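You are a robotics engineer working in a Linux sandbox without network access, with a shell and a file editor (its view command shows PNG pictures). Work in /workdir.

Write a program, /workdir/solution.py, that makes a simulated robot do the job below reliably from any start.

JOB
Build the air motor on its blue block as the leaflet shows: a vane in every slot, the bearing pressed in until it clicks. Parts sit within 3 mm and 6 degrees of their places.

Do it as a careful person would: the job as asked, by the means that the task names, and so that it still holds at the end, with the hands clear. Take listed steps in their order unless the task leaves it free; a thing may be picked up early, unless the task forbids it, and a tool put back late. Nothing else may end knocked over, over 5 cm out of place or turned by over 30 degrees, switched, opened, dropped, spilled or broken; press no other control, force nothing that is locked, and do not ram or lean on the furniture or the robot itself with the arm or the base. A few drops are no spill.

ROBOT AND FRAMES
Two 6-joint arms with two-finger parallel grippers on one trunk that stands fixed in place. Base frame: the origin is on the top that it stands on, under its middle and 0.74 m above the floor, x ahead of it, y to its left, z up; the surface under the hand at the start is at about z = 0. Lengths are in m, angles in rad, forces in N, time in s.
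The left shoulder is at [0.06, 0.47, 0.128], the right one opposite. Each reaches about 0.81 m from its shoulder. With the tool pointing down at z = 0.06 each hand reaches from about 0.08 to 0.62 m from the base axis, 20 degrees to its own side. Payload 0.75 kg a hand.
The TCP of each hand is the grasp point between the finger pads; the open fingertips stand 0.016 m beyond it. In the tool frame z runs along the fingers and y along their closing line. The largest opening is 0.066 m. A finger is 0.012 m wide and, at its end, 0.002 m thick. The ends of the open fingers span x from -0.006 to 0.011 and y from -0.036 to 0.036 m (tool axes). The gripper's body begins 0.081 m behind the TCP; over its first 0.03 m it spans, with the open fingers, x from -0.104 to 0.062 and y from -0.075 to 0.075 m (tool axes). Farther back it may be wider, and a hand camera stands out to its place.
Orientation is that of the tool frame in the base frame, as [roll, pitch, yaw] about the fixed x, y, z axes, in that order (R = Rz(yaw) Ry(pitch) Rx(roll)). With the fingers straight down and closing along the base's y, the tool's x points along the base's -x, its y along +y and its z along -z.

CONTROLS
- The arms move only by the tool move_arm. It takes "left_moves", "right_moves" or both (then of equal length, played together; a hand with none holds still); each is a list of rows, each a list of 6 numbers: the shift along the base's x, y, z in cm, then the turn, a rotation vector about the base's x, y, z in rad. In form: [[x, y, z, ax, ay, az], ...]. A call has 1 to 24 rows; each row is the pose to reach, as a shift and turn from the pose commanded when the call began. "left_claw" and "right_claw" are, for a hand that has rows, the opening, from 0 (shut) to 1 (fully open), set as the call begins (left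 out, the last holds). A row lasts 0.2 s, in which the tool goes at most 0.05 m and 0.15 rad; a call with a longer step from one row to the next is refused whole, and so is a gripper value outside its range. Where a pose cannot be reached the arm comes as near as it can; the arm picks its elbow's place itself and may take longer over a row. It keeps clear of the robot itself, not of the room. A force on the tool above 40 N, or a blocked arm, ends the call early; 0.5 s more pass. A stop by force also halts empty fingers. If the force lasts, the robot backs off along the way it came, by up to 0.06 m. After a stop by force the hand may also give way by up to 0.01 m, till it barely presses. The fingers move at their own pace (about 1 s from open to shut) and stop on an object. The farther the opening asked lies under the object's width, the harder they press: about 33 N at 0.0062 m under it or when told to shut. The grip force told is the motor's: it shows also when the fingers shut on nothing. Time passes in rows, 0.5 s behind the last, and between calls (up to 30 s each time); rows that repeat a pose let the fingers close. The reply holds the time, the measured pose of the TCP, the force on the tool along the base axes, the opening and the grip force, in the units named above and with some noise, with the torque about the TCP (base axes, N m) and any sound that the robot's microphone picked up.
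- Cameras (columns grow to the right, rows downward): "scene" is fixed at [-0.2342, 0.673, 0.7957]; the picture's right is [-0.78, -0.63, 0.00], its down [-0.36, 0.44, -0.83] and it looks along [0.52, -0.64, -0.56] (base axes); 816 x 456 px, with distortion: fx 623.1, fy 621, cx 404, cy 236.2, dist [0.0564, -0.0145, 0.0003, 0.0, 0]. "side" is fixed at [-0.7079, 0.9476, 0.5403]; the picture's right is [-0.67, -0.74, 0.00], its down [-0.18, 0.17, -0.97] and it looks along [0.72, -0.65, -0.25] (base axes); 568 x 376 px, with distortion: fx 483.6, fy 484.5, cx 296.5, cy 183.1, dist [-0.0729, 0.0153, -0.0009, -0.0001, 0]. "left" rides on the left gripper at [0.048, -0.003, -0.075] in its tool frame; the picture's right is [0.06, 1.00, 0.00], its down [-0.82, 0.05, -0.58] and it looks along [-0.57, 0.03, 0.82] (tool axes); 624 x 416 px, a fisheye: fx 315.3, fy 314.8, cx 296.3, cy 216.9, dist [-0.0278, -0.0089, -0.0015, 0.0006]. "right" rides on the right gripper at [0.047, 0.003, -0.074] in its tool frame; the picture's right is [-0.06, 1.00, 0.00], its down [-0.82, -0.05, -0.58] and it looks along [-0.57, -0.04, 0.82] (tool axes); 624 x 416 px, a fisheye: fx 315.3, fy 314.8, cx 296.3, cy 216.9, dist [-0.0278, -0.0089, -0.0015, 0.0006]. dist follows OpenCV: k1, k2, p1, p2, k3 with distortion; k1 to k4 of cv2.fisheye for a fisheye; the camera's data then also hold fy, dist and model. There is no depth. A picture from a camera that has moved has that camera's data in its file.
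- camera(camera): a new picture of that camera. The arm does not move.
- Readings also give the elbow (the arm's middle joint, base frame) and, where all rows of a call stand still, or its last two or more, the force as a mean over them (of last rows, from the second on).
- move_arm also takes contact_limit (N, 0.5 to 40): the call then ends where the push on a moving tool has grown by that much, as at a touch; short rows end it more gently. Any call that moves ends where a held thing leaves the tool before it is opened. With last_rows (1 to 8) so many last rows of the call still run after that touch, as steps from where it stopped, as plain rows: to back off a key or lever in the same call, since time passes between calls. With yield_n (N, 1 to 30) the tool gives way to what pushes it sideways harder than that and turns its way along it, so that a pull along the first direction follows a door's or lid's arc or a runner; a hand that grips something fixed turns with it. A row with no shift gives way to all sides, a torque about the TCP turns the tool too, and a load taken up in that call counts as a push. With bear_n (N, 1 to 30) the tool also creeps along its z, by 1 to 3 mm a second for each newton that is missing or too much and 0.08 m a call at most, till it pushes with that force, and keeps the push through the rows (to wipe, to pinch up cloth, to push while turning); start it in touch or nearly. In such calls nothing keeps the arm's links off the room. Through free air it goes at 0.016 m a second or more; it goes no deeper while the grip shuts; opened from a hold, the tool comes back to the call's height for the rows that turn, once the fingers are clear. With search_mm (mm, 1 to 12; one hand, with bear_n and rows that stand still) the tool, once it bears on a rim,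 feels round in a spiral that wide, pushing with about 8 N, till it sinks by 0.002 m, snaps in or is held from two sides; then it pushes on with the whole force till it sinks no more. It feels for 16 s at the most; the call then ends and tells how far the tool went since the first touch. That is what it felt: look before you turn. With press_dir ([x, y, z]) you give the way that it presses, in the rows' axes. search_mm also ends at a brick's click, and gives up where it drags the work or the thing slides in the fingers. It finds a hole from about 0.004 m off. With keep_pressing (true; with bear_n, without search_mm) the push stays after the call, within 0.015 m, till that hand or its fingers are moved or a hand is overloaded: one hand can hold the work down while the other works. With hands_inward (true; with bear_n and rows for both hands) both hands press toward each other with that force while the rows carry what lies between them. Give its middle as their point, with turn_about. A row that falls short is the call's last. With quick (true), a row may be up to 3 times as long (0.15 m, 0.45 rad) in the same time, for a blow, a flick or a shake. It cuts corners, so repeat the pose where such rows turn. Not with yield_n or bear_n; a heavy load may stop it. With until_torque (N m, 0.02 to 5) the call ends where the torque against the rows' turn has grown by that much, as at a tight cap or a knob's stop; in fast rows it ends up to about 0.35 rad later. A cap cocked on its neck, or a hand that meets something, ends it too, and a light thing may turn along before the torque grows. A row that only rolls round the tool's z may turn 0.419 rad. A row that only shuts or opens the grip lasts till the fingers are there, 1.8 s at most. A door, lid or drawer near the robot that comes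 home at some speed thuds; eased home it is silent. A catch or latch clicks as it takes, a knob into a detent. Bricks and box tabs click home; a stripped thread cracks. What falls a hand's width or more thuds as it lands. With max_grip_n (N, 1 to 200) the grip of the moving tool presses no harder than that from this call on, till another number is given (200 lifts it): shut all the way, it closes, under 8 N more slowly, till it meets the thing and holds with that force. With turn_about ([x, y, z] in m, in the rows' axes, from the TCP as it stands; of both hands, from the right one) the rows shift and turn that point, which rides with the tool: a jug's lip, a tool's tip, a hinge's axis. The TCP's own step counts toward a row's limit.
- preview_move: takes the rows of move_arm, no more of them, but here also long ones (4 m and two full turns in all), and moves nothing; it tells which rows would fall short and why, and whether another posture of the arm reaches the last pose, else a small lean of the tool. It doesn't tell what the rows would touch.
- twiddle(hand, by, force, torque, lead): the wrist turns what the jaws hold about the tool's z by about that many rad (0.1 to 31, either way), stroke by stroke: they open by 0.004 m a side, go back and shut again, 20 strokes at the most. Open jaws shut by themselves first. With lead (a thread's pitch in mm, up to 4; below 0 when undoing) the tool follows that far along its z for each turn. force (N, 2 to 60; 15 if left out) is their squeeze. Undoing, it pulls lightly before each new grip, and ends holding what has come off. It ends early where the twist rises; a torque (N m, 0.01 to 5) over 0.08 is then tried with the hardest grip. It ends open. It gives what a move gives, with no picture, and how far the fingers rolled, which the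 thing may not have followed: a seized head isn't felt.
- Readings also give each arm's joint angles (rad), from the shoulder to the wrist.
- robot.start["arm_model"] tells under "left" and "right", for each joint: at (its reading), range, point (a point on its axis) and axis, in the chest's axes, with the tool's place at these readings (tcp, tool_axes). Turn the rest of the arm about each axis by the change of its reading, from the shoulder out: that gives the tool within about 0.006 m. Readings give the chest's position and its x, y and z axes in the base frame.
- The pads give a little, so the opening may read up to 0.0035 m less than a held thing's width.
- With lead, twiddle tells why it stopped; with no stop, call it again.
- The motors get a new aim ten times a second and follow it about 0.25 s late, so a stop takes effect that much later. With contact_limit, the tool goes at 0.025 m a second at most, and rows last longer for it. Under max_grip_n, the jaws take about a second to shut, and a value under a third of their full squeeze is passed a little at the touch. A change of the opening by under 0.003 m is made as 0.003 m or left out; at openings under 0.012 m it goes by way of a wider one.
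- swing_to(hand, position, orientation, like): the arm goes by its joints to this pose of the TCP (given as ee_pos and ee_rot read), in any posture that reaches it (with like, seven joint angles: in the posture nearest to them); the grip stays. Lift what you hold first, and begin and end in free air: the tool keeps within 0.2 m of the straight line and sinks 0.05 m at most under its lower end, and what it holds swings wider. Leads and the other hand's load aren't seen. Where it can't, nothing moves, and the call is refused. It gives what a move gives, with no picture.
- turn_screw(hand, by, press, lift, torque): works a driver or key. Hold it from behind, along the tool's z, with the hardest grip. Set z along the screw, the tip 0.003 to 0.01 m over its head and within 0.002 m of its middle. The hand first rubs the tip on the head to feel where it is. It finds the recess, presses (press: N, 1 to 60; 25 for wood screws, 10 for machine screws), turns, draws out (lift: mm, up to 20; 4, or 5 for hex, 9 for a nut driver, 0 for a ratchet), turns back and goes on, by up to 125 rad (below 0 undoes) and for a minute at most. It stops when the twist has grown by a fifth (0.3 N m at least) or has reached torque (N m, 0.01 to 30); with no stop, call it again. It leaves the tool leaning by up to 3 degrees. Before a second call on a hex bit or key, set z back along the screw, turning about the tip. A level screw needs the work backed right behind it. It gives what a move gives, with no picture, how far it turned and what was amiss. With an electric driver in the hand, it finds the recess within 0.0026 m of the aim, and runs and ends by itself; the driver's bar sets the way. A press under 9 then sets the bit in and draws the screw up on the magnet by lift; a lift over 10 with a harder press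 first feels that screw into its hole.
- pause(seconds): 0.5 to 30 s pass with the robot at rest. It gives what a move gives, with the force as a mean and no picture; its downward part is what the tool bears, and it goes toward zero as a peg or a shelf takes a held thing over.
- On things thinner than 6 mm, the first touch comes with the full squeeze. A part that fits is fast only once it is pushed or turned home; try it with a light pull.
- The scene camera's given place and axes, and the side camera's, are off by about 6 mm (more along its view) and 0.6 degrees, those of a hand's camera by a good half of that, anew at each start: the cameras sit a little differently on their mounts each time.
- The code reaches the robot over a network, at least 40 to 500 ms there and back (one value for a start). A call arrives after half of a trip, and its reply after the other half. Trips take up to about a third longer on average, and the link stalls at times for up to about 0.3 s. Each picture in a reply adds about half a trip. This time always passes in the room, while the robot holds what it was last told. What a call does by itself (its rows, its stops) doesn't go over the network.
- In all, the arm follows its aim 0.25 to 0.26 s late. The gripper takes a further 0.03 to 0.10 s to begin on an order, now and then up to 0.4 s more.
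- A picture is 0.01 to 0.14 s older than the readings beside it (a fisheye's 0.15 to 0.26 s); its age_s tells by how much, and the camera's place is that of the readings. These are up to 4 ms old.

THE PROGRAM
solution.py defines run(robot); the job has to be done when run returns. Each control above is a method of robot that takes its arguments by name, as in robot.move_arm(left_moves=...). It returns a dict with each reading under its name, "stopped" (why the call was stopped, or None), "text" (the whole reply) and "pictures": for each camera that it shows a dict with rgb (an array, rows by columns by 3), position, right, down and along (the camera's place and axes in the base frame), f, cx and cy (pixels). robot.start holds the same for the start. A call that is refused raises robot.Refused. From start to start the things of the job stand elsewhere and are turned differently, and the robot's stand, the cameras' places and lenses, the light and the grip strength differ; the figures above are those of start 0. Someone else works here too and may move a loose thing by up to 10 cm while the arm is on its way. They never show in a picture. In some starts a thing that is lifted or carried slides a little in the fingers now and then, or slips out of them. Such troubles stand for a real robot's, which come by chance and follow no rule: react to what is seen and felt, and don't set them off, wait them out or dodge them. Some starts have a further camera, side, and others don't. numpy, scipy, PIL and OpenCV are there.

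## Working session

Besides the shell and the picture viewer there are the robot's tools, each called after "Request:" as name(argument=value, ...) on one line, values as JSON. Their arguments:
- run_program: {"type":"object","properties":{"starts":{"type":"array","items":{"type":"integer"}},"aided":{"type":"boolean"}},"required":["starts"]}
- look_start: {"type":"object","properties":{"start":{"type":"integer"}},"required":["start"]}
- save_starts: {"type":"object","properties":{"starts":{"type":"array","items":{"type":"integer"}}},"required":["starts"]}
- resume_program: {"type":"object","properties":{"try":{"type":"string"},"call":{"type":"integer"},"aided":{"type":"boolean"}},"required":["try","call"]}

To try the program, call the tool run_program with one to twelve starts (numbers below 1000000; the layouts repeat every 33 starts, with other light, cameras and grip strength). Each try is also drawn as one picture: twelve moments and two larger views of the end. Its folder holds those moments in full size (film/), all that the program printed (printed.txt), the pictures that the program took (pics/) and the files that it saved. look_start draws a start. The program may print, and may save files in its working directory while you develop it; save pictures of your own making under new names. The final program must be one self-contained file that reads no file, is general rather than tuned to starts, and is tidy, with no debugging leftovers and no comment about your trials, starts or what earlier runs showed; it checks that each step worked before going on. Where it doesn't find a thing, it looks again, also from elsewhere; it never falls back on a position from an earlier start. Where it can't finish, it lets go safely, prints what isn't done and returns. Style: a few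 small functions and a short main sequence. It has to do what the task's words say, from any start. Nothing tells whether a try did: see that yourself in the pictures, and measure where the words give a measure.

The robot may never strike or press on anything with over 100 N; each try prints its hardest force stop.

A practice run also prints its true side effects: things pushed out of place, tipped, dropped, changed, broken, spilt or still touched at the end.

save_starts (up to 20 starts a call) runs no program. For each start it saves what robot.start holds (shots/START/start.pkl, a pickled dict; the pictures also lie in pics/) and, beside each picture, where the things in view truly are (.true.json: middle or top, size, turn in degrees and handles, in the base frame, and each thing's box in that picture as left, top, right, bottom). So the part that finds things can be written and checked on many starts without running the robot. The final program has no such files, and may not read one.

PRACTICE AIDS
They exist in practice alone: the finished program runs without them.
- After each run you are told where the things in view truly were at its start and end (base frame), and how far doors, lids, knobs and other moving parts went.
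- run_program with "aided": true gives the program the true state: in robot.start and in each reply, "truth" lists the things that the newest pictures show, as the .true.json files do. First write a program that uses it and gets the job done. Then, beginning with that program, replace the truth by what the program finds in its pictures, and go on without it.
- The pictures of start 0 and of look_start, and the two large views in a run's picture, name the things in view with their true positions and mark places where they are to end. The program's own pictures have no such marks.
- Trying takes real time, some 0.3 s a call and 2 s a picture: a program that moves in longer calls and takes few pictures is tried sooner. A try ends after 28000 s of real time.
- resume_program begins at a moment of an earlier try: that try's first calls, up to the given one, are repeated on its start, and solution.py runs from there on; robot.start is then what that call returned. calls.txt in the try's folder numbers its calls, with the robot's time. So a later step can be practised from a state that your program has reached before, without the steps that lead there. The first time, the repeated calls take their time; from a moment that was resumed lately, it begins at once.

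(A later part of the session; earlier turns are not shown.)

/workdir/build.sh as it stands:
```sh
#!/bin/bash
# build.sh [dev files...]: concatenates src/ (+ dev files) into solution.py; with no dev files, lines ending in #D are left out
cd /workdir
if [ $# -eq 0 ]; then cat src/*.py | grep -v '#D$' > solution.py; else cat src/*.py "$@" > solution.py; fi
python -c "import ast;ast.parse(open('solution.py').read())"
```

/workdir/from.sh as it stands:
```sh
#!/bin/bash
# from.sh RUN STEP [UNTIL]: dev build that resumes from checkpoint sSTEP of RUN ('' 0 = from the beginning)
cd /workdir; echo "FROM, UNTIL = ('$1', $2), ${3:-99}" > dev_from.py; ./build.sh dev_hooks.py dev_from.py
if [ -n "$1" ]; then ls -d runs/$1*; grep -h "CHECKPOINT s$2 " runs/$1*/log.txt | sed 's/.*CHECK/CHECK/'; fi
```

```bash
cd /workdir && cat src/e_finding.py
```

```text
# ---------------------------------------------------------------- finding things

TABLE = np.array([(-0.2, -0.62), (0.68, 0.4)])
OUTLOOKS = ((0.22, -0.46), (0.37, -0.47), (0.48, -0.33), (0.28, -0.3), (0.11, -0.31), (0.07, -0.18), (0.3, -0.14), (0.14, -0.08),
            (0.11, 0.31), (0.26, 0.29), (0.36, 0.18), (0.3, 0.05), (0.14, 0.17), (-0.06, 0.09))


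def search(picture, thing, area, count=3):
    """The best places (score, pose) for a thing's pattern in an area of the table."""
    pattern, step = np.vstack(thing.pattern), thing.step
    rim = int(np.linalg.norm(pattern[:, :2], axis=1).max() / step) + 2
    xs, ys = [np.arange(low - rim * step, high + rim * step, step) for low, high in np.transpose(area)]
    kinds, kind_of = np.unique(pattern[:, [2, 6, 7, 8]], axis=0, return_inverse=True)
    falls = []
    for z, *colour in kinds:
        uv = picture.pixels(apply(inverse(picture.eye), np.stack(np.meshgrid(xs, ys, z, indexing='ij'), -1)[:, :, 0]))
        plan = cv2.GaussianBlur(picture.sample(np.log(picture.rgb + 12) @ np.float32(colour), uv), (0, 0), 0.8)
        fall = -np.array(np.gradient(plan)) * cv2.erode(picture.sample(picture.mask, uv), np.ones((5, 5)))
        falls.append(fall / (np.hypot(*fall) + 0.025))
    best = np.full((len(xs) - 2 * rim, len(ys) - 2 * rim), -1.0)
    best_turn = np.zeros(best.shape)
    for turn in thing.turns:
        score = np.zeros(best.shape, np.float32)
        for (x, y, _, tx, ty, *_), kind in zip(placed(spin(turn), pattern).tolist(), kind_of.ravel()):
            i, j = rim + round(x / step), rim + round(y / step)
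            fall = falls[kind][:, i:i + best.shape[0], j:j + best.shape[1]]
            score += ty * fall[0] - tx * fall[1]
        best_turn[score > best] = turn
        best = np.maximum(best, score)
    places = []
    for _ in range(count):
        i, j = np.unravel_index(np.argmax(best), best.shape)
        places.append((best[i, j] / len(pattern), flat(xs[i + rim], ys[j + rim], best_turn[i, j])))
        cv2.circle(best, (int(j), int(i)), int(0.03 / step), -1, -1)
    return places


def around(point, reach):
    return np.clip(point[:2] + np.array([[-reach], [reach]]), *TABLE)


def turn_anew(picture, thing):
    """Turns a thing so that its mark, if it has one, lies on the darkest spot."""
    if thing.mark:
        turns = np.arange(0, TURN - 1e-6, thing.mark[3])
        mark = arc(thing.mark[:3], 1.2, ANY, 8)[:, :3]
        uv = picture.pixels(np.array([apply(inverse(picture.eye) @ thing.pose @ spin(turn), mark) for turn in turns]))
        light = picture.sample(picture.rgb, uv).mean((1, 2)) + 255 * (1 - picture.sample(picture.mask, uv).min(1))
        thing.at = thing.at @ spin(turns[np.argmin(light)])
        thing.cov = thing.cov + np.diag([0, 0, 0, 0, 0, 0.02 ** 2])


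def reachable(arm, T):
    q = arm.readings_for(T)
    return bool(np.all((q > LOWEST + [0.08, 0.08, 0.65, 0.08, 0.08, 0.08]) & (q < HIGHEST - 0.05)))


def look_at(arm, point, distance, yaw=0.0, lean=0.0):
    """Points the hand at a place from a distance, past what it holds, leaning outwards or standing off as far as it must."""
    outward, obstacles = bearing_of(point - arm.shoulder), arm.bench.obstacles()
    past = np.array([0.04, 0.12 * np.sign(arm.shoulder[1]), -0.06]) * len(arm.bench.carried)
    for further in (0, 0.04, 0.09, 0.15):
        for more in np.arange(0, 1.05 - lean, 0.1):
            T = pose(point) @ spin(outward) @ pose(turn=(0, -more, 0)) @ pointing_down(yaw, lean) @ pose(past) @ up(-distance - further)
            if reachable(arm, T) and reachable(arm, up(0.025) @ T) and T[2, 3] > 0.12 \
                    and arm.clearance(arm.readings_for(T), obstacles) > 0.035:
                arm.travel(T)
                return True
    return False


def snapshot(*objects):
    return [(item, dict(vars(item))) for item in objects]


def recall(states):
    for item, state in states:
        vars(item).update(state)


def best_guess(arm, picture, things, guesses, least, reaches):
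    """Fits the things from each guess at the last one's pose; keeps the best fit if it beats a least share."""
    thing, before = things[-1], snapshot(arm, picture, *things)
    fits = [(least, before)]
    for at in guesses:
        if max(share for share, _ in fits) < 0.9:
            recall(before)
            thing.at = at
            thing.doubt(1 if thing.held else 2)
            arm.look(picture, things, reaches)
            turn_anew(picture, thing)
            arm.look(picture, things, NEAR)
            fits.append((thing.share, snapshot(arm, picture, *things)))
    if len(fits) > 1 and (least < 0.9 or not thing.held): print(' guesses', thing.name, [round(f[0], 2) for f in fits])  #D
    best = max(fits, key=lambda fit: fit[0])[1]
    recall(best)
    return best is not before


def facing(thing, at, yaw):
    """A pose or, for a thing that looks alike from both ends, its half turn if that is nearer to a yaw."""
    return at @ spin(np.pi * (thing.turns[-1] < np.pi and abs(wrap(yaw_of(at) - yaw)) > np.pi / 2))


def clear_view(arm):
    """A new picture, masked where the hand holds something."""
    picture = arm.picture()
    for part in arm.bench.carried:
        picture.blank(part.points)
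    return picture


def spot(arm, thing, reach):
    """Seeks a loose thing in a new picture, within reach of where it was."""
    picture, yaw = clear_view(arm), yaw_of(thing.at)
    guesses = [guess for score, at in search(picture, thing, around(thing.at[:3, 3], reach)) if score > 0.25
               for guess in (facing(thing, at, yaw), flat(*at[:2, 3], yaw))]
    before = thing.at  #D
    found = best_guess(arm, picture, [thing], guesses, 0.6, NEAR)
    print(' spot', thing.name, found, thing.seen, thing.fitting, (thing.at - before)[:2, 3] * 1e3, off_truth(thing))  #D
    return found


def locate(bench, thing):
    """Finds a loose thing anew: from close by, from further off if it is not there, and at last on the whole table."""
    for distance, reach, yaw in ((0.1, 0.04, 0), (0.22, 0.13, 0), (0.2, 0.13, 1)) if thing.known else ():
        arm = bench.nearest(thing.pose[:3, 3])
        if look_at(arm, apply(thing.pose, [0, 0, 0.03]), distance, yaw) and spot(arm, thing, reach):
            if reach < 0.1 or look_at(arm, apply(thing.pose, [0, 0, 0.03]), 0.1) and spot(arm, thing, 0.02):
                return
    survey(bench, [thing])


def outlook(bench, point, yaw):
    arm = bench.nearest(point)
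    return [(point, clear_view(arm))] if look_at(arm, point, 0.28, yaw, -0.15) else []


def seek(bench, thing, views, yaw):
    """Checks the likeliest places in the views from close by."""
    places, tried = [], []
    for point, picture in views:
        for other in bench.things:
            if other.known and other.parent is None:
                picture.blank(other.points)
        places += search(picture, thing, around(point, 0.27))
    print('seek', thing.name, [(int(s * 100), near_truth(thing, at)) for s, at in sorted(places, key=lambda place: -place[0])[:5]])  #D
    for _, at in sorted(places, key=lambda place: -place[0]):
        if len(tried) < 4 and all(np.linalg.norm((at - other)[:2, 3]) > 0.02 for other in tried):
            tried.append(at)
            arm = bench.nearest(at[:3, 3])
            if look_at(arm, apply(at, [0, 0, 0.03]), 0.1) and spot(arm, thing.put(None, facing(thing, at, yaw), LYING), 0.025):
                return
    thing.put(None, None, LYING)


def survey(bench, things):
    """Looks over the whole table for the things, and once more with the hands turned."""
    yaws = [yaw_of(thing.pose) if thing.known else 0 for thing in things]
    for thing in things:
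        thing.put(None, None, LYING)
    for yaw in (0, 0.9):
        views = [view for x, y in OUTLOOKS for view in outlook(bench, np.array([x, y, 0]), yaw)]
        checkpoint('views%d' % DEV['calls'], dict(bench=bench, views=small(views)))  #D
        for thing, former in zip(things, yaws):
            if not thing.known:
                seek(bench, thing, views, former)
            if not thing.known and thing.fallen:
                seek(bench, thing.fallen, views, former)
                thing.put(thing.fallen, LAID, np.zeros(6))
        if all(thing.known for thing in things):
            return
    raise Trouble('the ' + ' and the '.join(thing.name for thing in things if not thing.known) + ' cannot be found')


def calibrate(arm, block):
    """Learns the arm's joint offsets and its camera's seat from several views of the block and of the fingers."""
    fingers = Thing('fingers', lambda eye: fingers_outline(arm.opening)).put(arm, np.eye(4), np.zeros(6))
    cov = np.diag(np.array([20, 4, 15, 30, 30, 60, 2, 8, 3, 3, 6, 6, 6, 6, 20, 20, 0.1, 1, 1, 100]) ** 2 * 1e-6)
    arm.errors, good = np.zeros(14), 0
    for distance, yaw, lean in ((0.17, 0, 0), (0.13, 0, 0.4), (0.12, 0.8, 0), (0.12, -0.8, 0), (0.1, 0.3, -0.2), (0.1, -0.3, 0.2)):
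        if not look_at(arm, apply(block.pose, [0, 0, 0.034]), distance, yaw, lean):
            continue
        picture = arm.picture(False)
        if not good:
            block.at = search(picture, block, around(block.pose[:3, 3], 0.12))[0][1]
        x, after, counts = adjust(
            picture, [block, fingers],
            lambda x: arm.frames([block, fingers], arm.errors + x[:14], x[20:], np.append(x[14:20], np.zeros(6))),
            block_diag(cov, np.eye(6) * 0.0012 ** 2), WIDE)
        print('calibrate', counts, np.round((arm.errors + x[:14]) * 1e3).astype(int))  #D
        if counts[0][1] > max(60, 0.55 * counts[0][0]):
            arm.errors, block.at, cov, good = arm.errors + x[:14], block.shifted(x[14:20]), after[:20, :20], good + 1
            picture.eye = arm.eye_at(arm.hand_at(arm.joints + x[20:], arm.errors), arm.errors)
            turn_anew(picture, block)
    return block.put(None, block.at, LYING).at if good > 3 else None


def agree(arms, places):
    """Turns each arm's zero about its shoulder so that both find the block at the same place."""
    swings = [[*np.cross([0, 0, 1], at[:3, 3] - arm.shoulder)[:2], 0.3] for arm, at in zip(arms, places)]
    apart = [*(places[1] - places[0])[:2, 3], 0.3 * wrap(yaw_of(inverse(places[0]) @ places[1]), np.pi), 0, 0]
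    turns = np.linalg.lstsq(np.vstack([np.transpose(swings) * [1, -1], 0.1 * np.eye(2)]), apart, rcond=None)[0]
    for arm, turn in zip(arms, turns):
        arm.errors[0] += turn


def overview(bench):
    """Finds the leaflet and the block roughly with the scene camera, before and after the arms make way."""
    for _ in range(2):
        scene = Picture(bench.robot.camera(camera='scene')['pictures']['scene'])
        for thing in (bench.leaflet, bench.block):
            thing.put(None, search(scene, thing, TABLE)[0][1], LYING)
            print('overview', thing.name, off_truth(thing))  #D
        for arm in bench.arms:
            arm.park()


def get_bearings(bench):
    """Calibrates both arms on the block."""
    block, rough = bench.block, bench.block.pose
    arms = sorted(bench.arms, key=lambda arm: -np.linalg.norm(arm.shoulder - rough[:3, 3]))
    places = [calibrate(arm, block) for arm in arms]
    if any(at is None for at in places):
        survey(bench, [block])
        raise Trouble('the block cannot be measured')
    agree(arms, places)
    block.mark = None
    locate(bench, block)
    bench.leaflet.at = pose(np.clip((block.pose - rough)[:3, 3], -0.03, 0.03)) @ bench.leaflet.at
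    print('leaflet', off_truth(bench.leaflet))  #D


def find_parts(bench):
    survey(bench, [thing for thing in bench.loose if not thing.known])
```

```bash
cd /workdir && cat src/f_steps.py
```

```text
# ---------------------------------------------------------------- planning

SIXTH = TURN / 6
SLOTS, ALL_ROUND = np.arange(6) * SIXTH, np.arange(24) * TURN / 24


def strain(arm, T, obstacles, openings=(0, OPEN)):
    """How awkward it is to work at a hand pose and above it; infinite without reach or room."""
    postures = np.array([arm.readings_for(up(height) @ T) for height in (0, 0.035, 0.07)])
    play = np.minimum(postures - LOWEST, HIGHEST - postures)
    if not np.all(play > 0.04):
        return np.inf
    room = arm.clearance(postures[0], obstacles, openings)
    stretch, twist, lean = np.maximum(1.3 - postures[:, 2], 0), postures[0, [3, 5]], np.pi - tilt_of(T)
    cost = np.mean(0.6 / play) + 2 * stretch @ stretch + 0.05 * twist @ twist + 1.25 * lean ** 2
    return np.inf if room < 0.001 else cost + 0.002 / room


def seat_strain(arm, part, seat, grip, obstacles):
    """The strain of setting a part on a seat; a seat or pin hole off the motor's axis is best looked at from outside."""
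    outward, T = (seat @ (PIN_HOME if part.mark else np.eye(4)) - arm.bench.block.pose)[:2, 3], seat @ grip
    return strain(arm, T, obstacles, (part.width, part.width + 0.012)) - 50 * outward @ T[:2, 0]


def stood_up(T, angle):
    """The pose of a rotor that lay at T and is raised by an angle, with its short end just over the table."""
    T = T @ up(0.034) @ pose(turn=(0, -angle, 0)) @ up(-0.034)
    return up(0.001 - apply(T, [(0.02, 0, 0.0123), (0.005, 0, 0)])[:, 2].min()) @ T


def ways(bench, part, seats, yaws=ALL_ROUND):
    """The ways (cost, arm, grip, seat's number) to move a part to one of the seats."""
    obstacles, starts, leans = bench.obstacles(part), [part.pose], np.arange(0.15 if part.width < 0.005 else -0.3, 0.91, 0.15)
    if part.lying:
        starts, leans, yaws = [stood_up(part.pose, k * np.pi / 4) for k in range(3)], np.arange(-1.1, 1.11, 0.1), (0, np.pi)
    for arm, lean, yaw in product(bench.arms, leans, yaws):
        grip = up(part.hold + 0.003 * abs(lean)) @ pointing_down(yaw, lean) @ inverse(TIPS)
        cost = max(strain(arm, start @ grip, obstacles, (part.width, part.opening)) for start in starts)
        for k, seat in enumerate(seats if cost < np.inf else []):
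            yield cost + seat_strain(arm, part, seat, grip, obstacles), arm, grip, k


def plan(bench, part, seats, yaws=ALL_ROUND):
    """The arm and the grip with which a part is moved most easily."""
    cost, *way = min(ways(bench, part, seats, yaws), key=lambda way: way[0], default=[np.inf])
    if cost == np.inf:
        raise Trouble(f'the {part.name} is out of reach')
    print('plan', part.name, way[0].side, round(cost, 2), 'lean', round(np.pi - tilt_of(way[1]), 2), way[0].readings_for(part.pose @ way[1]), way[0].readings_for(seats[way[2]] @ way[1]))  #D
    return way[:2]


# ---------------------------------------------------------------- keeping things in sight

SLIDES = ((0, 0), (0.006, 0), (0.012, 0), (0, 0.15), (0, -0.15), (0, 0.33), (0, -0.33))


def miss(now, wanted):
    """Sideways and upward distance, tilt and turn between two poses of a thing."""
    d = inverse(wanted) @ now
    return np.array([*d[:3, 3], tilt_of(d), yaw_of(d)])


def slid(part, turns=(0,)):
    """The poses that a held part may have slid, swung or turned to."""
    return [part.shifted([0, 0, 0, 0, swing, 0]) @ flat(0, 0, turn, -slide) for slide, swing in SLIDES for turn in turns]


def track(arm, things):
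    """Measures things that are about where they were; allows for more if they do not fit."""
    picture = arm.picture()
    for part in arm.bench.carried:
        if not arm.holds(part):
            raise Trouble(f'the {part.name} has slipped from the fingers')
    standing = [thing for thing in things if not thing.held]
    for thing in standing:
        thing.doubt(0.2)
    if not arm.look(picture, things, NEAR):
        print(' wide', [(t.name, t.seen, t.fitting) for t in things])  #D
        for thing in standing:
            thing.doubt(3 if thing.parent is None else 0 if thing.found else 1)
        if not arm.look(picture, things, WIDE[2:]):
            print('lost sight', [(t.name, t.seen, t.fitting) for t in things])  #D
            raise Trouble('the ' + ' and the '.join(thing.name for thing in standing if not thing.found) + ' cannot be seen')
    return picture


def measure_held(arm, things, turns=(0,)):
    """Measures how the last of the things sits in the fingers."""
    part, picture = things[-1], track(arm, things)
    if part.mark:
        turn_anew(picture, part)
        arm.look(picture, things, NEAR)
    best_guess(arm, picture, things, slid(part, turns), part.share + 0.08, WIDE[1:])
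    if not part.found:
        raise Trouble(f'the {part.name} cannot be seen in the fingers')


def check_held(arm, picture, things):
    """Makes sure that the last of the things still sits in the fingers as it was measured."""
    part, seat, before = things[-1], things[-1].at, snapshot(arm, *things)
    best_guess(arm, picture, things, slid(part), part.share + 0.3, WIDE[1:])
    steady = part.found and np.all(np.abs(miss(part.at, seat)) < [0.0005, 0.0005, 0.0005, 0.02, 0.02])
    recall(before)
    if not steady:
        raise Slid(f'the {part.name} has slid in the fingers')


def side_views(arm, T, thing):
    """Hand poses at the height and turn of T from which the camera sees a thing's top past the fingers, the easier first."""
    top, eye = apply(thing.pose, [0, 0, thing.height]), arm.eye_at(T, arm.errors)[:3, 3]
    rays = [T[:3, :3] @ [-0.21, side, 1] for side in (0.4, -0.4)]
    views = [pose(top - eye - ray * (top - eye)[2] / ray[2]) @ T for ray in rays]
    strains = [strain(arm, view, arm.bench.obstacles()) for view in views]
    return [views[k] for k in np.argsort(strains) if strains[k] < np.inf] or [T]


# ---------------------------------------------------------------- handling

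PIN_HOME = pose((0, 0.0247, 0.0192))
NUDGES = np.array([(0, 0), (0, 0), (0.7, 0), (-0.7, 0), (0, 0.6), (0, -0.6), (1.4, 0), (-1.4, 0)])


def settle(arm, things, wanted, point, tolerance):
    """Looks and comes down anew till the hand is at wanted(); the tolerance holds for a frame that rides with it."""
    for k in range(8):
        picture = track(arm, things)
        if things[-1].held:
            check_held(arm, picture, things)
        off = miss(arm.pose @ point(), wanted() @ point())
        print(' settle', things[-1].name, np.round(off * 1e3, 1), [(t.seen, t.fitting) for t in things])  #D
        if np.all(np.abs(off) < np.array(tolerance) * MM * (1 + 0.05 * k ** 2 + 0.1 * k)):
            return
        arm.learn(1 if k < 2 else 0.6)
        arm.approach(wanted())
    raise Trouble('the hand does not settle')


def reach_for(arm, part, grip):
    """Brings the open fingers down round a part."""
    things = [thing for thing in (part.parent, None if part.lying else part) if thing]
    things = arm.bench.stack if part in arm.bench.stack else things
    clear = part.height - apply(grip, TIPS[:3, 3])[2] + 0.01
    arm.grip(part.opening)
    arm.travel(up(clear + 0.012) @ part.pose @ grip)
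    settle(arm, things, lambda: up(clear) @ part.pose @ grip, lambda: inverse(grip) @ up(part.hold), (1, 1, 3, 20, 20))
    for height in (0.006, 0):
        arm.learn(GENTLY)
        arm.straight(up(height) @ part.pose @ grip)
    track(arm, things)
    print(' round', miss(arm.pose @ inverse(grip) @ up(part.hold), part.pose @ up(part.hold)) * 1e3, [(t.seen, t.fitting) for t in things])  #D


def grasp(arm, part, grip):
    reach_for(arm, part, grip)
    arm.grip(0)
    print(' width', arm.opening, arm.reply[arm.side + '_grip_force'])  #D
    if not arm.holds(part):
        raise Trouble(f'the fingers missed the {part.name}')


def take_hold(bench, part, goal):
    """Grips a part of the motor so that it can be moved to the goal; returns the arm and the grip."""
    arm, grip = plan(bench, part, [goal])
    grasp(arm, part, grip)
    return arm, inverse(part.pose) @ arm.pose


def stand_up(arm, part):
    """Raises a lying rotor by its shaft while the table bears its other end."""
    start = part.pose
    for angles in np.linspace(0, np.pi / 2, 20).reshape(4, 5):
        arm.learn(GENTLY)
        arm.follow([arm.readings_for(stood_up(start, angle) @ inverse(part.at)) for angle in angles])
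        print(' stand', miss(part.pose, stood_up(start, angles[-1])) * 1e3, arm.reply[arm.side + '_ft_force'], arm.opening, held_truth(part))  #D


def pick(arm, part, grip):
    """Lifts a part out; the closing fingers draw it to their middle."""
    grasp(arm, part, grip)
    lying, off = part.lying, inverse(TIPS) @ inverse(arm.pose) @ part.pose @ grip @ TIPS
    seat = TIPS @ pose(off[:3, 3] * [1, 0, 1], turn_of(off) * [0, 1, part.name != 'vane' and not lying]) @ inverse(grip @ TIPS)
    part.put(arm, seat, SLIDING * [0.5, 0.5, 0.2, 0.5, 0.3, 0.5])
    if lying:
        stand_up(arm, part)
    arm.rise(0.075 if part in arm.bench.stack else 0.04)
    arm.bench.stack = [thing for thing in arm.bench.stack if thing is not part]
    measure_held(arm, [part], SLOTS / 6 if lying else (0,))
    print(' held', part.seen, part.fitting, miss(part.at, seat) * 1e3, held_truth(part))  #D


def peek(arm, part, place):
    """From beside the motor, measures how the part sits in the fingers; for a part with a pin hole, also how the pin leans."""
    bench = arm.bench
    if part.mark:
        bench.pin.cov = np.diag((STANDING * [1, 1, 4, 1, 1, 1]) ** 2 + 1e-12)
    for view in side_views(arm, place @ inverse(part.at), bench.pin if part.mark else bench.stack[-1])[:2 if part.mark else 1]:
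        arm.travel(view)
        part.doubt(0.2)
        before = part.at  #D
        measure_held(arm, bench.stack + [part])
        print(' peek', part.name, part.seen, part.fitting, miss(part.at, before) * 1e3, held_truth(part), (bench.pin.seen, bench.pin.fitting, apply(bench.pin.at, [0, 0, .068]) * 1e3) if part.mark else '')  #D
    part.put(arm, part.at, np.zeros(6))


def lower(arm, part, place, stops):
    """Lowers the part from stop to stop, taking aim at each, till it is held up or swings; tells the height it got to."""
    free = arm.push
    for height in stops:
        arm.learn(GENTLY)
        arm.straight(place(height) @ inverse(part.at), 0.002)
        track(arm, arm.bench.stack + [part])
        short = miss(part.pose, place(height))[2]
        print(' lower', part.name, round(height * 1e3, 1), np.round(miss(part.pose, place(height)) * 1e3, 1), np.round(arm.push - free, 1), [(t.seen, t.fitting) for t in arm.bench.stack + [part]], held_truth(part))  #D
        if not part.found or arm.push - free > 6 and short > 0.001:
            break
    return height + short


def insert(arm, part, parent, home, stops, tolerance):
    """Takes aim at the first stop and lowers the part through the others; draws back and aims anew where it sticks."""
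    bench, stops = arm.bench, np.array(stops) * MM
    stack_top = max(thing.pose[2, 3] + thing.height for thing in bench.stack)

    def place(height):
        shift = np.append(nudge @ arm.pose[:2, :2].T * MM, height)
        if part.mark:
            top = apply(bench.pin.at, [0, 0, bench.pin.height])
            share = np.clip((home[2, 3] + height - top[2] + 0.027) / 0.02, 0, 1)
            shift += share * bench.block.pose[:3, :3] @ ((top - PIN_HOME[:3, 3]) * [1, 1, 0])
        return pose(shift) @ parent.pose @ home

    for nudge in NUDGES:
        peek(arm, part, place(max(stops[0] + 0.02, stack_top + 0.02 - (parent.pose @ home)[2, 3])))
        arm.travel(place(stops[0] + 0.01) @ inverse(part.at))
        with suppress(Slid):
            settle(arm, bench.stack + [part], lambda: place(stops[0]) @ inverse(part.at), lambda: part.at, tolerance)
            if lower(arm, part, place, stops[1:]) < max(stops[-1], 0) + tolerance[2] * MM:
                return
        print(' AGAIN')  #D
        arm.rise(stops[0] + 0.015 - miss(part.pose, place(0))[2])
    raise Trouble(f'the {part.name} does not go in')


def push_home(arm, part, grip):
    """Pushes a tight part down to its pose in short steps, with the hand kept on its axis."""
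    for _ in range(16):
        height = (arm.pose - part.pose @ grip)[2, 3]
        print(' push', miss(arm.pose @ inverse(grip) @ up(part.hold), part.pose @ up(part.hold)) * 1e3, arm.reply[arm.side + '_ft_force'], in_motor()[0])  #D
        if height < 0.0007 or arm.push > 30:
            return
        arm.learn(0.8)
        arm.straight(up(max(height - 0.0025, -0.0005)) @ part.pose @ grip, 0.002)
        track(arm, [part.parent])


def let_go(arm, part):
    arm.grip(part.width + 0.012)
    arm.rise(0.045)
    arm.grip(OPEN)


def install(bench, part, parent, homes, stops, tolerance, yaws=ALL_ROUND):
    """Moves a part to the handiest of its homes on the parent; returns the arm and the grip that still hold it."""
    locate(bench, bench.block if part.held else part.base)
    seats = [up(max(stops[-1], 0) * MM) @ parent.pose @ home for home in homes]
    if not part.held:
        arm, grip = plan(bench, part, seats, yaws)
        pick(arm, part, grip)
    arm, obstacles = part.parent, bench.obstacles()
    home = homes[np.argmin([seat_strain(arm, part, seat, inverse(part.at), obstacles) for seat in seats])]
    insert(arm, part, parent, home, stops, tolerance)
    grip = inverse(part.at)
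    part.put(parent, home, LYING * [0.6, 0.6, 5, 1, 1, 1])
    return arm, grip


def confirm(arm, part, proud=0.002):
    """Lets go of a part and checks from two sides that it has stayed where it was set."""
    let_go(arm, part)
    home = part.at
    part.cov[2, 2] = 0.003 ** 2
    if part not in arm.bench.stack:
        arm.bench.stack.append(part)
    track(arm, arm.bench.stack)
    arm.travel(side_views(arm, arm.pose, part)[0])
    track(arm, arm.bench.stack)
    print(' placed', part.name, miss(part.at, home) * 1e3, [(t.seen, t.fitting) for t in arm.bench.stack], in_motor())  #D
    if np.any(np.abs(miss(part.at, home)) > [0.0025, 0.0025, proud, 0.09, 0.09]):
        raise Trouble(f'the {part.name} does not sit in its place')


def set_down(arm, part):
    """Puts a part on the freest spot of the table."""
    obstacles = arm.bench.obstacles()
    spots = [flat(x, y, yaw) for x in np.arange(0.12, 0.45, 0.04) for y in np.arange(-0.36, 0.37, 0.04) for yaw in ALL_ROUND[::4]]
    spot = min(spots, key=lambda at: strain(arm, at @ inverse(part.at), obstacles)
               + 0.5 / np.linalg.norm(obstacles[:, :2] - at[:2, 3], axis=1).min())
    arm.travel(up(0.02) @ spot @ inverse(part.at))
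    arm.straight(up(-0.002) @ spot @ inverse(part.at), 0.002, contact_limit=5)
    part.put(None, spot, LYING)
    let_go(arm, part)


# ---------------------------------------------------------------- the rotor's slots

def turn_rotor(bench, angle):
    """Turns the rotor by its shaft through about the angle, to where the pin stands between two slots."""
    rotor = bench.rotor
    angle -= wrap(yaw_of(rotor.at) + angle, SIXTH)
    arm, grip = take_hold(bench, rotor, rotor.pose @ spin(angle))
    arm.learn(GENTLY)
    arm.follow([arm.readings_for(rotor.pose @ spin(turn) @ grip) for turn in np.linspace(0, angle, 9)])
    print(' turned', round(angle, 2), miss(arm.pose @ inverse(grip), rotor.pose @ spin(angle)) * 1e3, arm.reply[arm.side + '_ft_force'])  #D
    rotor.put(bench.block, rotor.at @ spin(angle), LYING * [0.6, 0.6, 5, 1, 1, 4])
    let_go(arm, rotor)
    track(arm, bench.stack)
    print(' rotor yaw', round(np.degrees(wrap(yaw_of(rotor.at), SIXTH)), 1), in_motor())  #D


def vane_ends(arm):
    """View by view, how far from the rotor's axis the brown of a vane reaches in each slot; zero if there is none."""
    rotor, radii = arm.bench.rotor, np.arange(0.014, 0.026, 0.0004)
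    for yaw in (None, 0.9, -0.9):
        if yaw is None or look_at(arm, apply(rotor.pose, [0, 0, 0.056]), 0.09, yaw):
            picture = track(arm, arm.bench.stack)
            lines = [apply(inverse(picture.eye) @ rotor.pose @ flat(0, 0, slot, 0.055), np.outer(radii, [1, 0, 0])) for slot in SLOTS]
            red, green, _ = np.moveaxis(picture.sample(picture.rgb, picture.pixels(np.array(lines))), -1, 0)
            print(' ends', np.max(radii * (red > 1.35 * green + 12), 1) * 1e3 - 5.5, in_motor()[-1])  #D
            yield np.max(radii * (red > 1.35 * green + 12), 1)


def bring_slot_round(bench, vane, homes):
    """Turns the rotor till one of the free homes is about as handy for the vane as any."""
    for _ in range(3):
        seats = [up(0.032) @ bench.rotor.pose @ home for home in VANE_HOMES]
        costs = np.full(len(seats), np.inf)
        for cost, _, _, k in ways(bench, vane, seats, (0, np.pi)):
            costs[k] = min(costs[k], cost)
        print(' slot costs', costs, homes)  #D
        if not costs[homes].min() > costs.min() + 2.5:
            return
        turn_rotor(bench, SIXTH * np.sign(min(wrap((np.argmin(costs) // 2 - np.array(homes) // 2) * SIXTH), key=abs)))


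# ---------------------------------------------------------------- the steps of the leaflet

VANE_HOMES = [spin(slot) @ flat(0.0137, 0, half, 0.011) for slot in SLOTS for half in (0, np.pi)]


def set_pin(bench):
    """The pin is a tight fit: where it has stuck part way, it is taken anew and pushed on."""
    pin, block = bench.pin, bench.block
    if pin.parent is block:
        arm, grip = take_hold(bench, pin, pin.pose)
    else:
        arm, grip = install(bench, pin, block, [PIN_HOME @ spin(yaw) for yaw in ALL_ROUND[::2]], (16, 8.5), (0.5, 0.5, 2.8, 20, 100))
    push_home(arm, pin.put(block, PIN_HOME @ spin(yaw_of(pin.at)), STANDING), grip)
    confirm(arm, pin, 0.0018)


def set_cylinder(bench):
    stops = (61, 55.5, 51.5, 46, 38, 28, 18, 9, 2, -3)
    arm, _ = install(bench, bench.cylinder, bench.block, [up(0.031)], stops, (0.4, 0.4, 2, 15, 10))
    confirm(arm, bench.cylinder)


def set_rotor(bench):
    rotor = bench.rotor
    homes = [flat(0, 0, yaw, 0.0203) for yaw in (ALL_ROUND if rotor.lying or rotor.held else SLOTS)]
    arm, _ = install(bench, rotor, bench.block, homes, (60, 49, 40, 28, 16, 9, 2, -3), (1, 1, 6, 20, 20))
    confirm(arm, rotor)


def square_rotor(bench):
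    """Turns the rotor so that the pin stands between two slots."""
    if abs(wrap(yaw_of(bench.rotor.at), SIXTH)) > 0.06:
        locate(bench, bench.block)
        turn_rotor(bench, 0)


def set_vane(bench):
    vane = next(vane for vane in bench.vanes if vane.parent is not bench.rotor)
    taken = [other.at for other in bench.vanes if other.parent is bench.rotor]
    free = [k for k, home in enumerate(VANE_HOMES) if all(np.linalg.norm((at - home)[:2, 3]) > 0.008 for at in taken)]
    if not vane.held:
        bring_slot_round(bench, vane, free)
    arm, _ = install(bench, vane, bench.rotor, [VANE_HOMES[k] for k in free], (49, 41, 32), (0.7, 0.45, 3, 20, 20), (0, np.pi))
    let_go(arm, vane)
    if not any(ends[round(bearing_of(vane.at[:3, 3]) / SIXTH)] for ends in vane_ends(arm)):
        vane.put(None, None, LYING)
        raise Trouble('a vane has missed its slot')


def check_vanes(bench):
    """Looks for a vane in every slot; one that has crept far out is turned to where the wall pushes it back."""
    locate(bench, bench.block)
    views = np.array(list(vane_ends(bench.nearest(bench.block.pose[:3, 3]))))
    if not views.any(0).all():
        raise Trouble('a slot is empty')
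    ends, yaw = np.array([np.median(seen[seen > 0]) for seen in views.T]), yaw_of(bench.rotor.at)
    to_pin = wrap(np.pi / 2 - yaw - SLOTS[np.argmax(ends)])
    for _ in range(int(abs(to_pin) / SIXTH) if ends.max() > 0.0225 else 0):
        turn_rotor(bench, np.sign(to_pin) * SIXTH)
    square_rotor(bench)


def set_plate(bench):
    stops = (32, 23, 15.5, 11, 7, 2, -3)
    arm, _ = install(bench, bench.plate, bench.block, [up(0.0753)], stops, (0.7, 0.7, 2.5, 15, 10))
    confirm(arm, bench.plate)


def set_bearing(bench):
    homes = [flat(0, 0, yaw, 0.085) for yaw in ALL_ROUND[::2]]
    arm, _ = install(bench, bench.bearing, bench.block, homes, (22, 13, 7, 3), (0.6, 0.6, 3, 20, 100))
    confirm(arm, bench.bearing, 0.006)


def press_bearing(bench):
    """Presses the bearing down with the fingertips astride the shaft, harder each time, till it snaps in."""
    rotor = bench.rotor
    rotor.hold, rotor.opening = 0.081, 0.019
    locate(bench, bench.block)
    arm, grip = plan(bench, rotor, [rotor.pose])
    reach_for(arm, rotor, grip)
    for force in (6, 12, 18, 24, 30):
        arm.send([arm.command] * 10, bear_n=force, press_dir=[0, 0, -1])
        print(' press', force, miss(arm.pose @ inverse(grip), rotor.pose) * 1e3, arm.reply[arm.side + '_ft_force'], arm.reply.get('heard'))  #D
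        if re.search('snap|click', str(arm.reply.get('heard'))):
            return let_go(arm, rotor)
    raise Trouble('the bearing does not click')


# ---------------------------------------------------------------- the job

STEPS = (overview, get_bearings, find_parts, set_pin, set_cylinder, set_rotor, square_rotor, *[set_vane] * 6,
         check_vanes, set_plate, set_bearing, press_bearing)


def back_off(bench):
    """After a mishap, lifts the hands clear; what has slipped out is to be sought below the hand."""
    for part in bench.carried:
        if not part.parent.holds(part):
            part.put(None, flat(*part.pose[:2, 3], 0), LYING)
    for arm in bench.arms:
        if not bench.carried:
            arm.grip(arm.opening + 0.012)
        if arm.pose[2, 3] < 0.15:
            arm.rise(0.07)
        if not bench.carried:
            arm.grip(OPEN)


def attempt(bench, step):
    for tries_left in (3, 2, 1, 0):
        try:
            return step(bench)
        except Trouble as trouble:  #D
            print('TROUBLE', step.__name__, trouble); film(bench)  #D
            back_off(bench)  #D
            if not tries_left or DEV.get('fragile'): raise  #D
        except Trouble:
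            back_off(bench)
            if not tries_left:
                raise


def run(robot):
    bench = Bench(robot)
    for done, step in enumerate(STEPS):
        try:
            attempt(bench, step)
        except Trouble as trouble:
            print(f'Stopped, as {trouble}. Not done:', ', '.join(step.__name__.replace('_', ' ') for step in STEPS[done:]))
            break
    for part in bench.carried:
        with suppress(Trouble):
            set_down(part.parent, part)
    for arm in bench.arms:
        arm.park()
```

```bash
cd /workdir && cat dev_hooks.py dev_from.py lg.sh; tail -n +1 ov.py raw.py mont.py lib.py; ls runs | tail -20
```

```text
# ---- dev hooks
import pickle, os, base64, zlib
np.set_printoptions(precision=2, suppress=True, linewidth=200)
_adjust = adjust
DEV = dict(n=0, calls=0)
def adjust(picture, things, frames, cov, reaches):
    x, P, counts = _adjust(picture, things, frames, cov, reaches)
    if DEV.get('quiet'): return x, P, counts
    im = cv2.resize(picture.rgb[..., ::-1].astype(np.uint8), None, fx=2, fy=2, interpolation=cv2.INTER_CUBIC)
    o = np.vstack(list(map(placed, frames(x), visible_outlines(things, frames(x)))))
    found, normal, seen, ok = picture.edges(o, 2.5)
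    uv = picture.pixels(o[:, :3]); good = ok & (np.abs(np.sum((uv - found) * normal, 1)) < .9)
    for u, s, g in zip(uv, seen, good):
        if s: cv2.circle(im, tuple(int(v) for v in np.round((u + .5) * 2 - .5)), 1, (0, 255, 0) if g else (0, 0, 255), -1)
    DEV['n'] += 1
    cv2.putText(im, '%d c%d' % (DEV['n'], DEV['calls']), (330, 20), 0, .6, (0, 255, 255), 1)
    cv2.imwrite('ov%03d.jpg' % DEV['n'], im, [cv2.IMWRITE_JPEG_QUALITY, 85])
    print('[%d c%d]' % (DEV['n'], DEV['calls']), end='')
    return x, P, counts
class Counting:
    def __init__(s, robot): note_truth(robot.start.get('truth', [])); s.r = robot; s.start = robot.start; s.Refused = robot.Refused
    def __getattr__(s, name):
        f = getattr(s.r, name)
        def call(*a, **k):
            DEV['calls'] += 1
            if DEV['calls'] > 900 or DEV.get('troubles', 0) > 3: raise RuntimeError('enough')
            import time; t0 = time.time(); out = f(*a, **k); DEV[name] = DEV.get(name, 0) + time.time() - t0
            if out.get('stopped'): print('STOPPED', out['stopped'])
            if name == 'move_arm':
                side = 'left' if 'left_moves' in k else 'right'
                open('moves.txt', 'a').write(repr((DEV['calls'], side, len(k[side + '_moves']), out['time_s'], list(out[side + '_joint angles']), list(out[side + '_ft_force']), list(out[side + '_moment']), bool(out.get('stopped')))) + '\n')
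            if 'truth' in out: note_truth(out['truth'])
            for l in out.get('text', '').split('\n'):
                if any(w in l.lower() for w in ('click', 'thud', 'sound', 'crack', 'heard')): print('SOUND', l[:200])
            return out
        return call
    def __reduce__(s): return (int, ())
def truth(robot, name):
    return [t for t in robot.start['truth'] if t['name'] == name]
def true_flat(t, z=0): return flat(t['centre'][0], t['centre'][1], np.radians(t['yaw']), z)
class _P(pickle.Pickler):
    def persistent_id(s, o):
        if isinstance(o, Counting): return 'robot'
        if callable(o) and globals().get(getattr(o, '__name__', '')) is o: return 'g:' + o.__name__
class _U(pickle.Unpickler):
    def persistent_load(s, k): return s.robot if k == 'robot' else globals()[k[2:]]
def checkpoint(tag, state):
    _P(open('state_%s.pkl' % tag, 'wb')).dump((state, DEV['calls'])); print('CHECKPOINT', tag, 'call', DEV['calls'])
def restore(robot, run, tag):
    import glob
    u = _U(open(sorted(glob.glob('/workdir/runs/%s*/state_%s.pkl' % (run, tag)))[-1], 'rb')); u.robot = robot
    state, DEV['calls'] = u.load(); return state
_log = open('log.txt', 'w', buffering=1)
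_print = print
def print(*a, **k): _print(*a, **k, file=_log)
def aided_bench(robot):
    b = Bench(robot)
    for t, name in ((b.block, 'motor bench block'), (b.cylinder, 'motor cylinder'), (b.rotor, 'motor rotor'), (b.plate, 'front end plate'), (b.bearing, 'ball bearing'), (b.holder, 'vane holder'), (b.leaflet, 'air motor leaflet'), (b.stand, 'dowel pin')):
        t.put(None, true_flat(truth(robot, name)[0]), LYING * [5, 5, 1, 1, 1, 2])
    b.stand.at = b.stand.at @ pose((-.038, 0, 0))
    return b
def said(arm): return [l for l in arm.reply['text'].split('\n') if not l.startswith(('left', 'chest', 'right', 'time'))]
def tell(*names):
    return [(x['name'].split()[-1], [round(v * 1e3) for v in x['centre']], x['yaw'], x['tilt']) for x in DEV.get('truth', []) if any(x['name'].endswith(n) for n in names) and x['centre'][2] > 0.035]

_track, _best_guess = track, best_guess
def best_guess(arm, picture, things, guesses, least, reaches):
    DEV['quiet'] = True
    try: r = _best_guess(arm, picture, things, guesses, least, reaches)
    finally: DEV['quiet'] = False
    if r:
        keep = snapshot(*things)
        for t in things: t.cov = np.eye(6) * 1e-12
        arm.fit(picture, things, (2.5,)); recall(keep)
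    return r
def track(arm, things):
    _P(open('tr_%03d.pkl' % (DEV['calls'] + 1), 'wb')).dump((dict(arm=arm, things=things), DEV['calls']))
    return _track(arm, things)

NAMES = dict(block='motor bench block', cylinder='motor cylinder', rotor='motor rotor', bearing='ball bearing', leaflet='air motor leaflet', pin='dowel pin', vane='rotor vane')
NAMES.update({'lying rotor': 'motor rotor', 'front plate': 'front end plate', 'vane holder': 'vane holder', 'pin stand': 'rotor holder'})
LAST = {}
def note_truth(T):
    DEV['truth'] = T
    for t in T:
        old = LAST.get(t['name'])
        if old and t['name'] != 'rotor vane' and max(old['centre'][2], t['centre'][2]) < .044 and abs(old['centre'][2] - t['centre'][2]) < .003 and np.linalg.norm(np.subtract(old['centre'], t['centre'])) > .008:
            print('MOVED', t['name'], old['centre'], old['yaw'], '->', t['centre'], t['yaw'], t['tilt'])
        LAST[t['name']] = t
def near_truth(thing, at):
    t = LAST.get(NAMES.get(thing.name))
    return round(1e3 * float(np.linalg.norm(at[:2, 3] - t['centre'][:2]))) if t else None
def off_truth(thing):
    t = LAST.get(NAMES.get(thing.name))
    return t and 'true-off %s %.0f' % (np.round(1e3 * (thing.pose[:2, 3] - t['centre'][:2])), np.degrees(wrap(yaw_of(thing.pose) - np.radians(t['yaw']))))
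def held_truth(part):
    c = apply(part.pose, [0, 0, part.height / 2]); T = [t for t in DEV.get('truth', []) if t['name'] == NAMES.get(part.name)]
    t = T and min(T, key=lambda t: np.linalg.norm(c - t['centre']))
    return t and 'true %s tilt %d' % (np.round(1e3 * (t['centre'] - c)), t['tilt'])
def in_motor():
    B = LAST.get('motor bench block')
    if not B: return [[]]
    rel = lambda t: apply(inverse(true_flat(B)), t['centre']) * 1e3
    inside = [t for t in DEV.get('truth', []) if t is not B and np.linalg.norm(rel(t)[:2]) < 35]
    return ['%s %s %d/%d' % (t['name'].split()[-1][:3], np.round(rel(t)).astype(int), np.degrees(wrap(np.radians(t['yaw'] - B['yaw']))), t['tilt']) for t in inside if t['name'] != 'rotor vane'] + [
        sorted((round(rel(t)[2]), round(float(np.hypot(*rel(t)[:2])), 1), t['tilt']) for t in inside if t['name'] == 'rotor vane')]
def small(views):
    import copy
    out = [(p, copy.copy(q)) for p, q in views]
    for _, q in out: q.rgb, q.mask = q.rgb.astype(np.uint8), q.mask.astype(np.uint8)
    return out
def film(bench):
    DEV['troubles'] = DEV.get('troubles', 0) + 1
    cv2.imwrite('trouble%d.jpg' % DEV['calls'], np.asarray(bench.robot.camera(camera='scene')['pictures']['scene']['rgb'])[..., ::-1])
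    print('  truth', [(t['name'].split()[-1], np.round(np.array(t['centre']) * 1e3).astype(int).tolist(), t['tilt']) for t in DEV.get('truth', [])])
def refresh(b):
    class R: start = pickle.load(open('/workdir/shots/0/start.pkl', 'rb'))
    fresh = Bench(R)
    for t, f in zip(b.things, fresh.things):
        for k, v in vars(f).items():
            if k not in ('parent', 'at', 'cov', 'fallen') and (k != 'mark' or t is not b.block): setattr(t, k, v)
        if not hasattr(t, 'fallen'): t.fallen = f.fallen
    return b
_attempt, _Bench, _run = attempt, Bench, run
def attempt(bench, step):
    DEV['step'] = DEV.get('step', -1) + 1
    if DEV['step'] < FROM[1] or DEV['step'] > UNTIL: return
    checkpoint('s%d' % DEV['step'], dict(bench=bench)); print('STEP', step.__name__)
    return _attempt(bench, step)
def run(robot):
    import time, traceback
    robot, t0 = Counting(robot), time.time()
    if FROM[0]:
        b = refresh(restore(robot, FROM[0], 's%d' % FROM[1])['bench'])
        globals()['Bench'] = lambda robot: globals().update(Bench=_Bench) or b
    try: _run(robot)
    except Exception: print(traceback.format_exc())
    print('END', DEV['calls'], round(time.time() - t0), 'cam', round(DEV.get('camera', 0)), 'move', round(DEV.get('move_arm', 0)), 'cpu', round(time.process_time()), in_motor())
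FROM, UNTIL = ('', 0), 99
#!/bin/bash
# lg.sh RUN[_startN] [grep -v pattern] [width]: short log
f=$(ls -d /workdir/runs/$1* | tail -1)/log.txt
[ -d /workdir/runs/$1 ] && f=/workdir/runs/$1/log.txt
sed -E 's/(\[[0-9]+ c[0-9]+\])+(\[[0-9]+ c[0-9]+\])/\2/; s/ +/ /g; s/\[ /[/g; s/, /,/g; s/\. / /g; s/\.\]/]/g; s/ \]/]/g' $f | grep -Ev "${2:-^ down|^ width}" | cut -c1-${3:-190}
==> ov.py <==
import sys,cv2,glob
from mont import mont
import os
if os.path.exists('v/a.png'): os.remove('v/a.png')
run=sorted(glob.glob('runs/'+sys.argv[1]+'*'))[-1]; cols=int(sys.argv[2]); sc=float(sys.argv[3])
x0,y0,x1,y1=(300,0,900,620) if not sys.argv[4].startswith('c') else map(int,sys.argv.pop(4)[1:].split(','))
ims=[]
for n in sys.argv[4:]:
    im=cv2.imread(f'{run}/ov{int(n):03d}.jpg')[y0:y1,x0:x1].copy(); cv2.putText(im,n,(5,im.shape[0]-8),0,.8,(0,255,255),2); ims.append(im)
mont(ims,'v/a.png',cols,sc)

==> raw.py <==
import sys,cv2,glob,os
from mont import mont
if os.path.exists('v/a.png'): os.remove('v/a.png')
run=sorted(glob.glob('runs/'+sys.argv[1]+'*'))[-1]; cols=int(sys.argv[2]); sc=float(sys.argv[3])
x0,y0,x1,y1=map(int,sys.argv[4][1:].split(','))
calls=[int(l.split()[0]) for l in open(run+'/calls.txt') if l.split()[-1]=='camera']
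files=[f for f in sorted(glob.glob(run+'/pics/*.png')) if not os.path.basename(f).startswith('000')]
calls=calls[-len(files):]
ims=[]
for n in sys.argv[5:]:
    im=cv2.imread(files[calls.index(int(n))])[y0:y1,x0:x1]
    im=cv2.resize(im,None,fx=sc,fy=sc,interpolation=cv2.INTER_CUBIC); cv2.putText(im,'c'+n,(5,im.shape[0]-8),0,.6,(0,255,255),1); ims.append(im)
mont(ims,'v/a.png',cols,1)

==> mont.py <==
import sys,cv2,numpy as np
def mont(ims,out,cols=2,scale=1.0):
    ims=[cv2.resize(i,None,fx=scale,fy=scale,interpolation=cv2.INTER_CUBIC) for i in ims]
    h=max(i.shape[0] for i in ims); w=max(i.shape[1] for i in ims)
    rows=(len(ims)+cols-1)//cols
    M=np.zeros((rows*h,cols*w,3),np.uint8)
    for k,i in enumerate(ims): M[k//cols*h:k//cols*h+i.shape[0],k%cols*w:k%cols*w+i.shape[1]]=i
    cv2.imwrite(out,M)
if __name__=='__main__':
    out,cols,scale=sys.argv[1],int(sys.argv[2]),float(sys.argv[3])
    ims=[]
    for f in sys.argv[4:]:
        i=cv2.imread(f); cv2.putText(i,f.split('/')[-1][:-4],(5,15),0,0.5,(0,255,255),1); ims.append(i)
    mont(ims,out,cols,scale)

==> lib.py <==
import glob,pickle,json
exec(''.join(l for f in sorted(glob.glob('/workdir/src/*.py')) for l in open(f) if not l.rstrip().endswith('#D')))
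from mont import mont
from lay import things as true_things
np.set_printoptions(precision=2,suppress=True,linewidth=180)
def start(s): return pickle.load(open(f'/workdir/shots/{s}/start.pkl','rb'))
def draw(pic,uvs,scale=2,crop=None):
    im=cv2.resize(pic.rgb[...,::-1].astype(np.uint8),None,fx=scale,fy=scale,interpolation=cv2.INTER_CUBIC)
    for k,uv in enumerate(uvs):
        for u in uv:
            if np.all(np.abs(u)<5000): cv2.circle(im,tuple(int(x) for x in np.round((u+.5)*scale-.5)),1,[(0,255,0),(0,0,255),(0,255,255),(255,0,255)][k%4],-1)
    if crop is not None: im=im[int(crop[1]*scale):int(crop[3]*scale),int(crop[0]*scale):int(crop[2]*scale)]
    return im
def tflat(t,z=0): return flat(t['centre'][0],t['centre'][1],np.radians(t['yaw']),z)
class _U(pickle.Unpickler):
    def persistent_load(s,k): return None if k=='robot' else globals()[k[2:]]
def load(run,tag):
    st=_U(open(sorted(glob.glob(f'/workdir/runs/{run}*/state_{tag}.pkl'))[-1],'rb')).load()[0]
    for p in [v[1] for v in st.get('views',[])]+st.get('pics',[])+([st['scene']] if 'scene' in st else []): p.rgb=p.rgb.astype(np.float32); p.mask=p.mask.astype(np.float32)
    return st
class Fake:
    def __init__(s,n): s.start=start(n)
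def layout(n):
    """Bench with true places (things hidden in start pictures are taken from the same layout's other shots)."""
    b=Bench(Fake(n)); th=true_things(n)
    extra=json.load(open('/workdir/extra.json')) if glob.glob('/workdir/extra.json') else {}
    for t,name in ((b.block,'motor bench block'),(b.cylinder,'motor cylinder'),(b.rotor,'motor rotor'),(b.plate,'front end plate'),(b.bearing,'ball bearing'),(b.holder,'vane holder'),(b.leaflet,'air motor leaflet'),(b.stand,'dowel pin')):
        if name in th: t.put(None,tflat(th[name][0]),LYING); t.truth=th[name][0]
    if b.stand.at is not None:
        b.stand.at=b.stand.at@pose((-.038,0,0)); b.pin.put(b.stand,pose((.038,0,.005)),LYING)
    if b.holder.at is not None:
        for k,v in enumerate(b.vanes): v.put(b.holder,flat(0.036*(k-2.5),0,np.pi/2,0.006),LYING)
    for t, v in ((b.pin, (4, 68, 27, 24)), (b.cylinder, (58, 45, 30, 66)), (b.rotor, (12, 83, 70, 34)), (b.plate, (57.5, 12, 6.5, 66)), (b.bearing, (28, 8, 6, 46)), *[(v, (3, 44, 36, 20)) for v in b.vanes]):
        t.width, t.height, t.hold, t.opening = np.array(v) * MM
    return b
def shot(run, call):
    """camera data of a call of a run"""
    import os
    run=sorted(glob.glob('/workdir/runs/'+run+'*'))[-1]
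    calls=[int(l.split()[0]) for l in open(run+'/calls.txt') if l.split()[-1]=='camera']
    files=[f for f in sorted(glob.glob(run+'/pics/*.png')) if not os.path.basename(f).startswith('000')]
    f=files[calls[-len(files):].index(call)]
    d=json.load(open(f[:-4]+'.json')); d['rgb']=cv2.imread(f)[...,::-1]; return d
class Replay:
    def __init__(s,d): s.d=d
    def camera(s,camera): return dict(pictures={camera:s.d})
027_start0
028_start0
029_start0
030_start0
031_start0
032_start0
033_start0
034_start0
035_start0
036_start3
037_start3
038_start3
039_start19
039_start2
039_start20
039_start5
040_start2
041_start19
042_start1
042_start6
```

```bash
cd /workdir && ./from.sh '' 0 && ls runs/042_start1 | head; cat runs/042_start1/log.txt | head -5
```

```text
calls.txt
film
film.png
log.txt
moves.txt
ov001.jpg
ov002.jpg
ov003.jpg
ov004.jpg
ov005.jpg
CHECKPOINT s0 call 0
STEP overview
overview leaflet None
overview block true-off [ 2. 16.] 179
overview leaflet None
```

Request:
run_program(starts=[1], aided=true)

```text
start 1: the program ran to its end; ended at 520 s after 267 calls; force stops 0; side effects: none; picture: runs/043_start1/film.png
truly, at the start (base frame, m): motor bench block middle [0.155, 0.015, 0.017], turned -52.0 degrees; motor cylinder middle [0.305, -0.106, 0.023], turned -164.0 degrees; dowel pin middle [0.285, 0.052, 0.039], turned -96.0 degrees; motor rotor middle [0.203, 0.165, 0.02], turned -98.0 degrees; rotor vane middle [0.313, -0.281, 0.028], turned -11.0 degrees; rotor vane middle [0.306, -0.317, 0.028], turned -11.0 degrees; rotor vane middle [0.299, -0.352, 0.028], turned -11.0 degrees; rotor vane middle [0.293, -0.387, 0.028], turned -11.0 degrees; rotor vane middle [0.286, -0.423, 0.028], turned -11.0 degrees; rotor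 vane middle [0.28, -0.458, 0.028], turned -11.0 degrees; front end plate middle [0.4, -0.215, 0.006], turned -116.0 degrees; ball bearing middle [0.167, -0.269, 0.004], turned 124.0 degrees; vane holder middle [0.296, -0.37, 0.009], turned -101.0 degrees; fuse stand middle [0.275, 0.79, 0.007], turned 0.0 degrees
truly, at the end (base frame, m): motor bench block middle [0.155, 0.015, 0.017], turned -52.0 degrees; motor cylinder middle [0.305, -0.106, 0.023], turned -164.0 degrees; dowel pin middle [0.173, 0.03, 0.054], turned -175.0 degrees; motor rotor middle [0.203, 0.165, 0.02], turned -98.0 degrees; rotor vane middle [0.313, -0.281, 0.028], turned -11.0 degrees; rotor vane middle [0.306, -0.317, 0.028], turned -11.0 degrees; rotor vane middle [0.299, -0.352, 0.028], turned -11.0 degrees; rotor vane middle [0.293, -0.387, 0.028], turned -11.0 degrees; rotor vane middle [0.286, -0.423, 0.028], turned -11.0 degrees; rotor vane middle [0.28, -0.458, 0.028], turned -11.0 degrees; front end plate middle [0.4, -0.215, 0.006], turned -116.0 degrees; ball bearing middle [0.167, -0.269, 0.004], turned 124.0 degrees; rotor holder middle [0.289, 0.091, 0.01], turned -95.0 degrees; vane holder middle [0.296, -0.37, 0.009], turned -101.0 degrees; air motor leaflet middle [0.584, -0.035, 0.133], turned -99.0 degrees
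```

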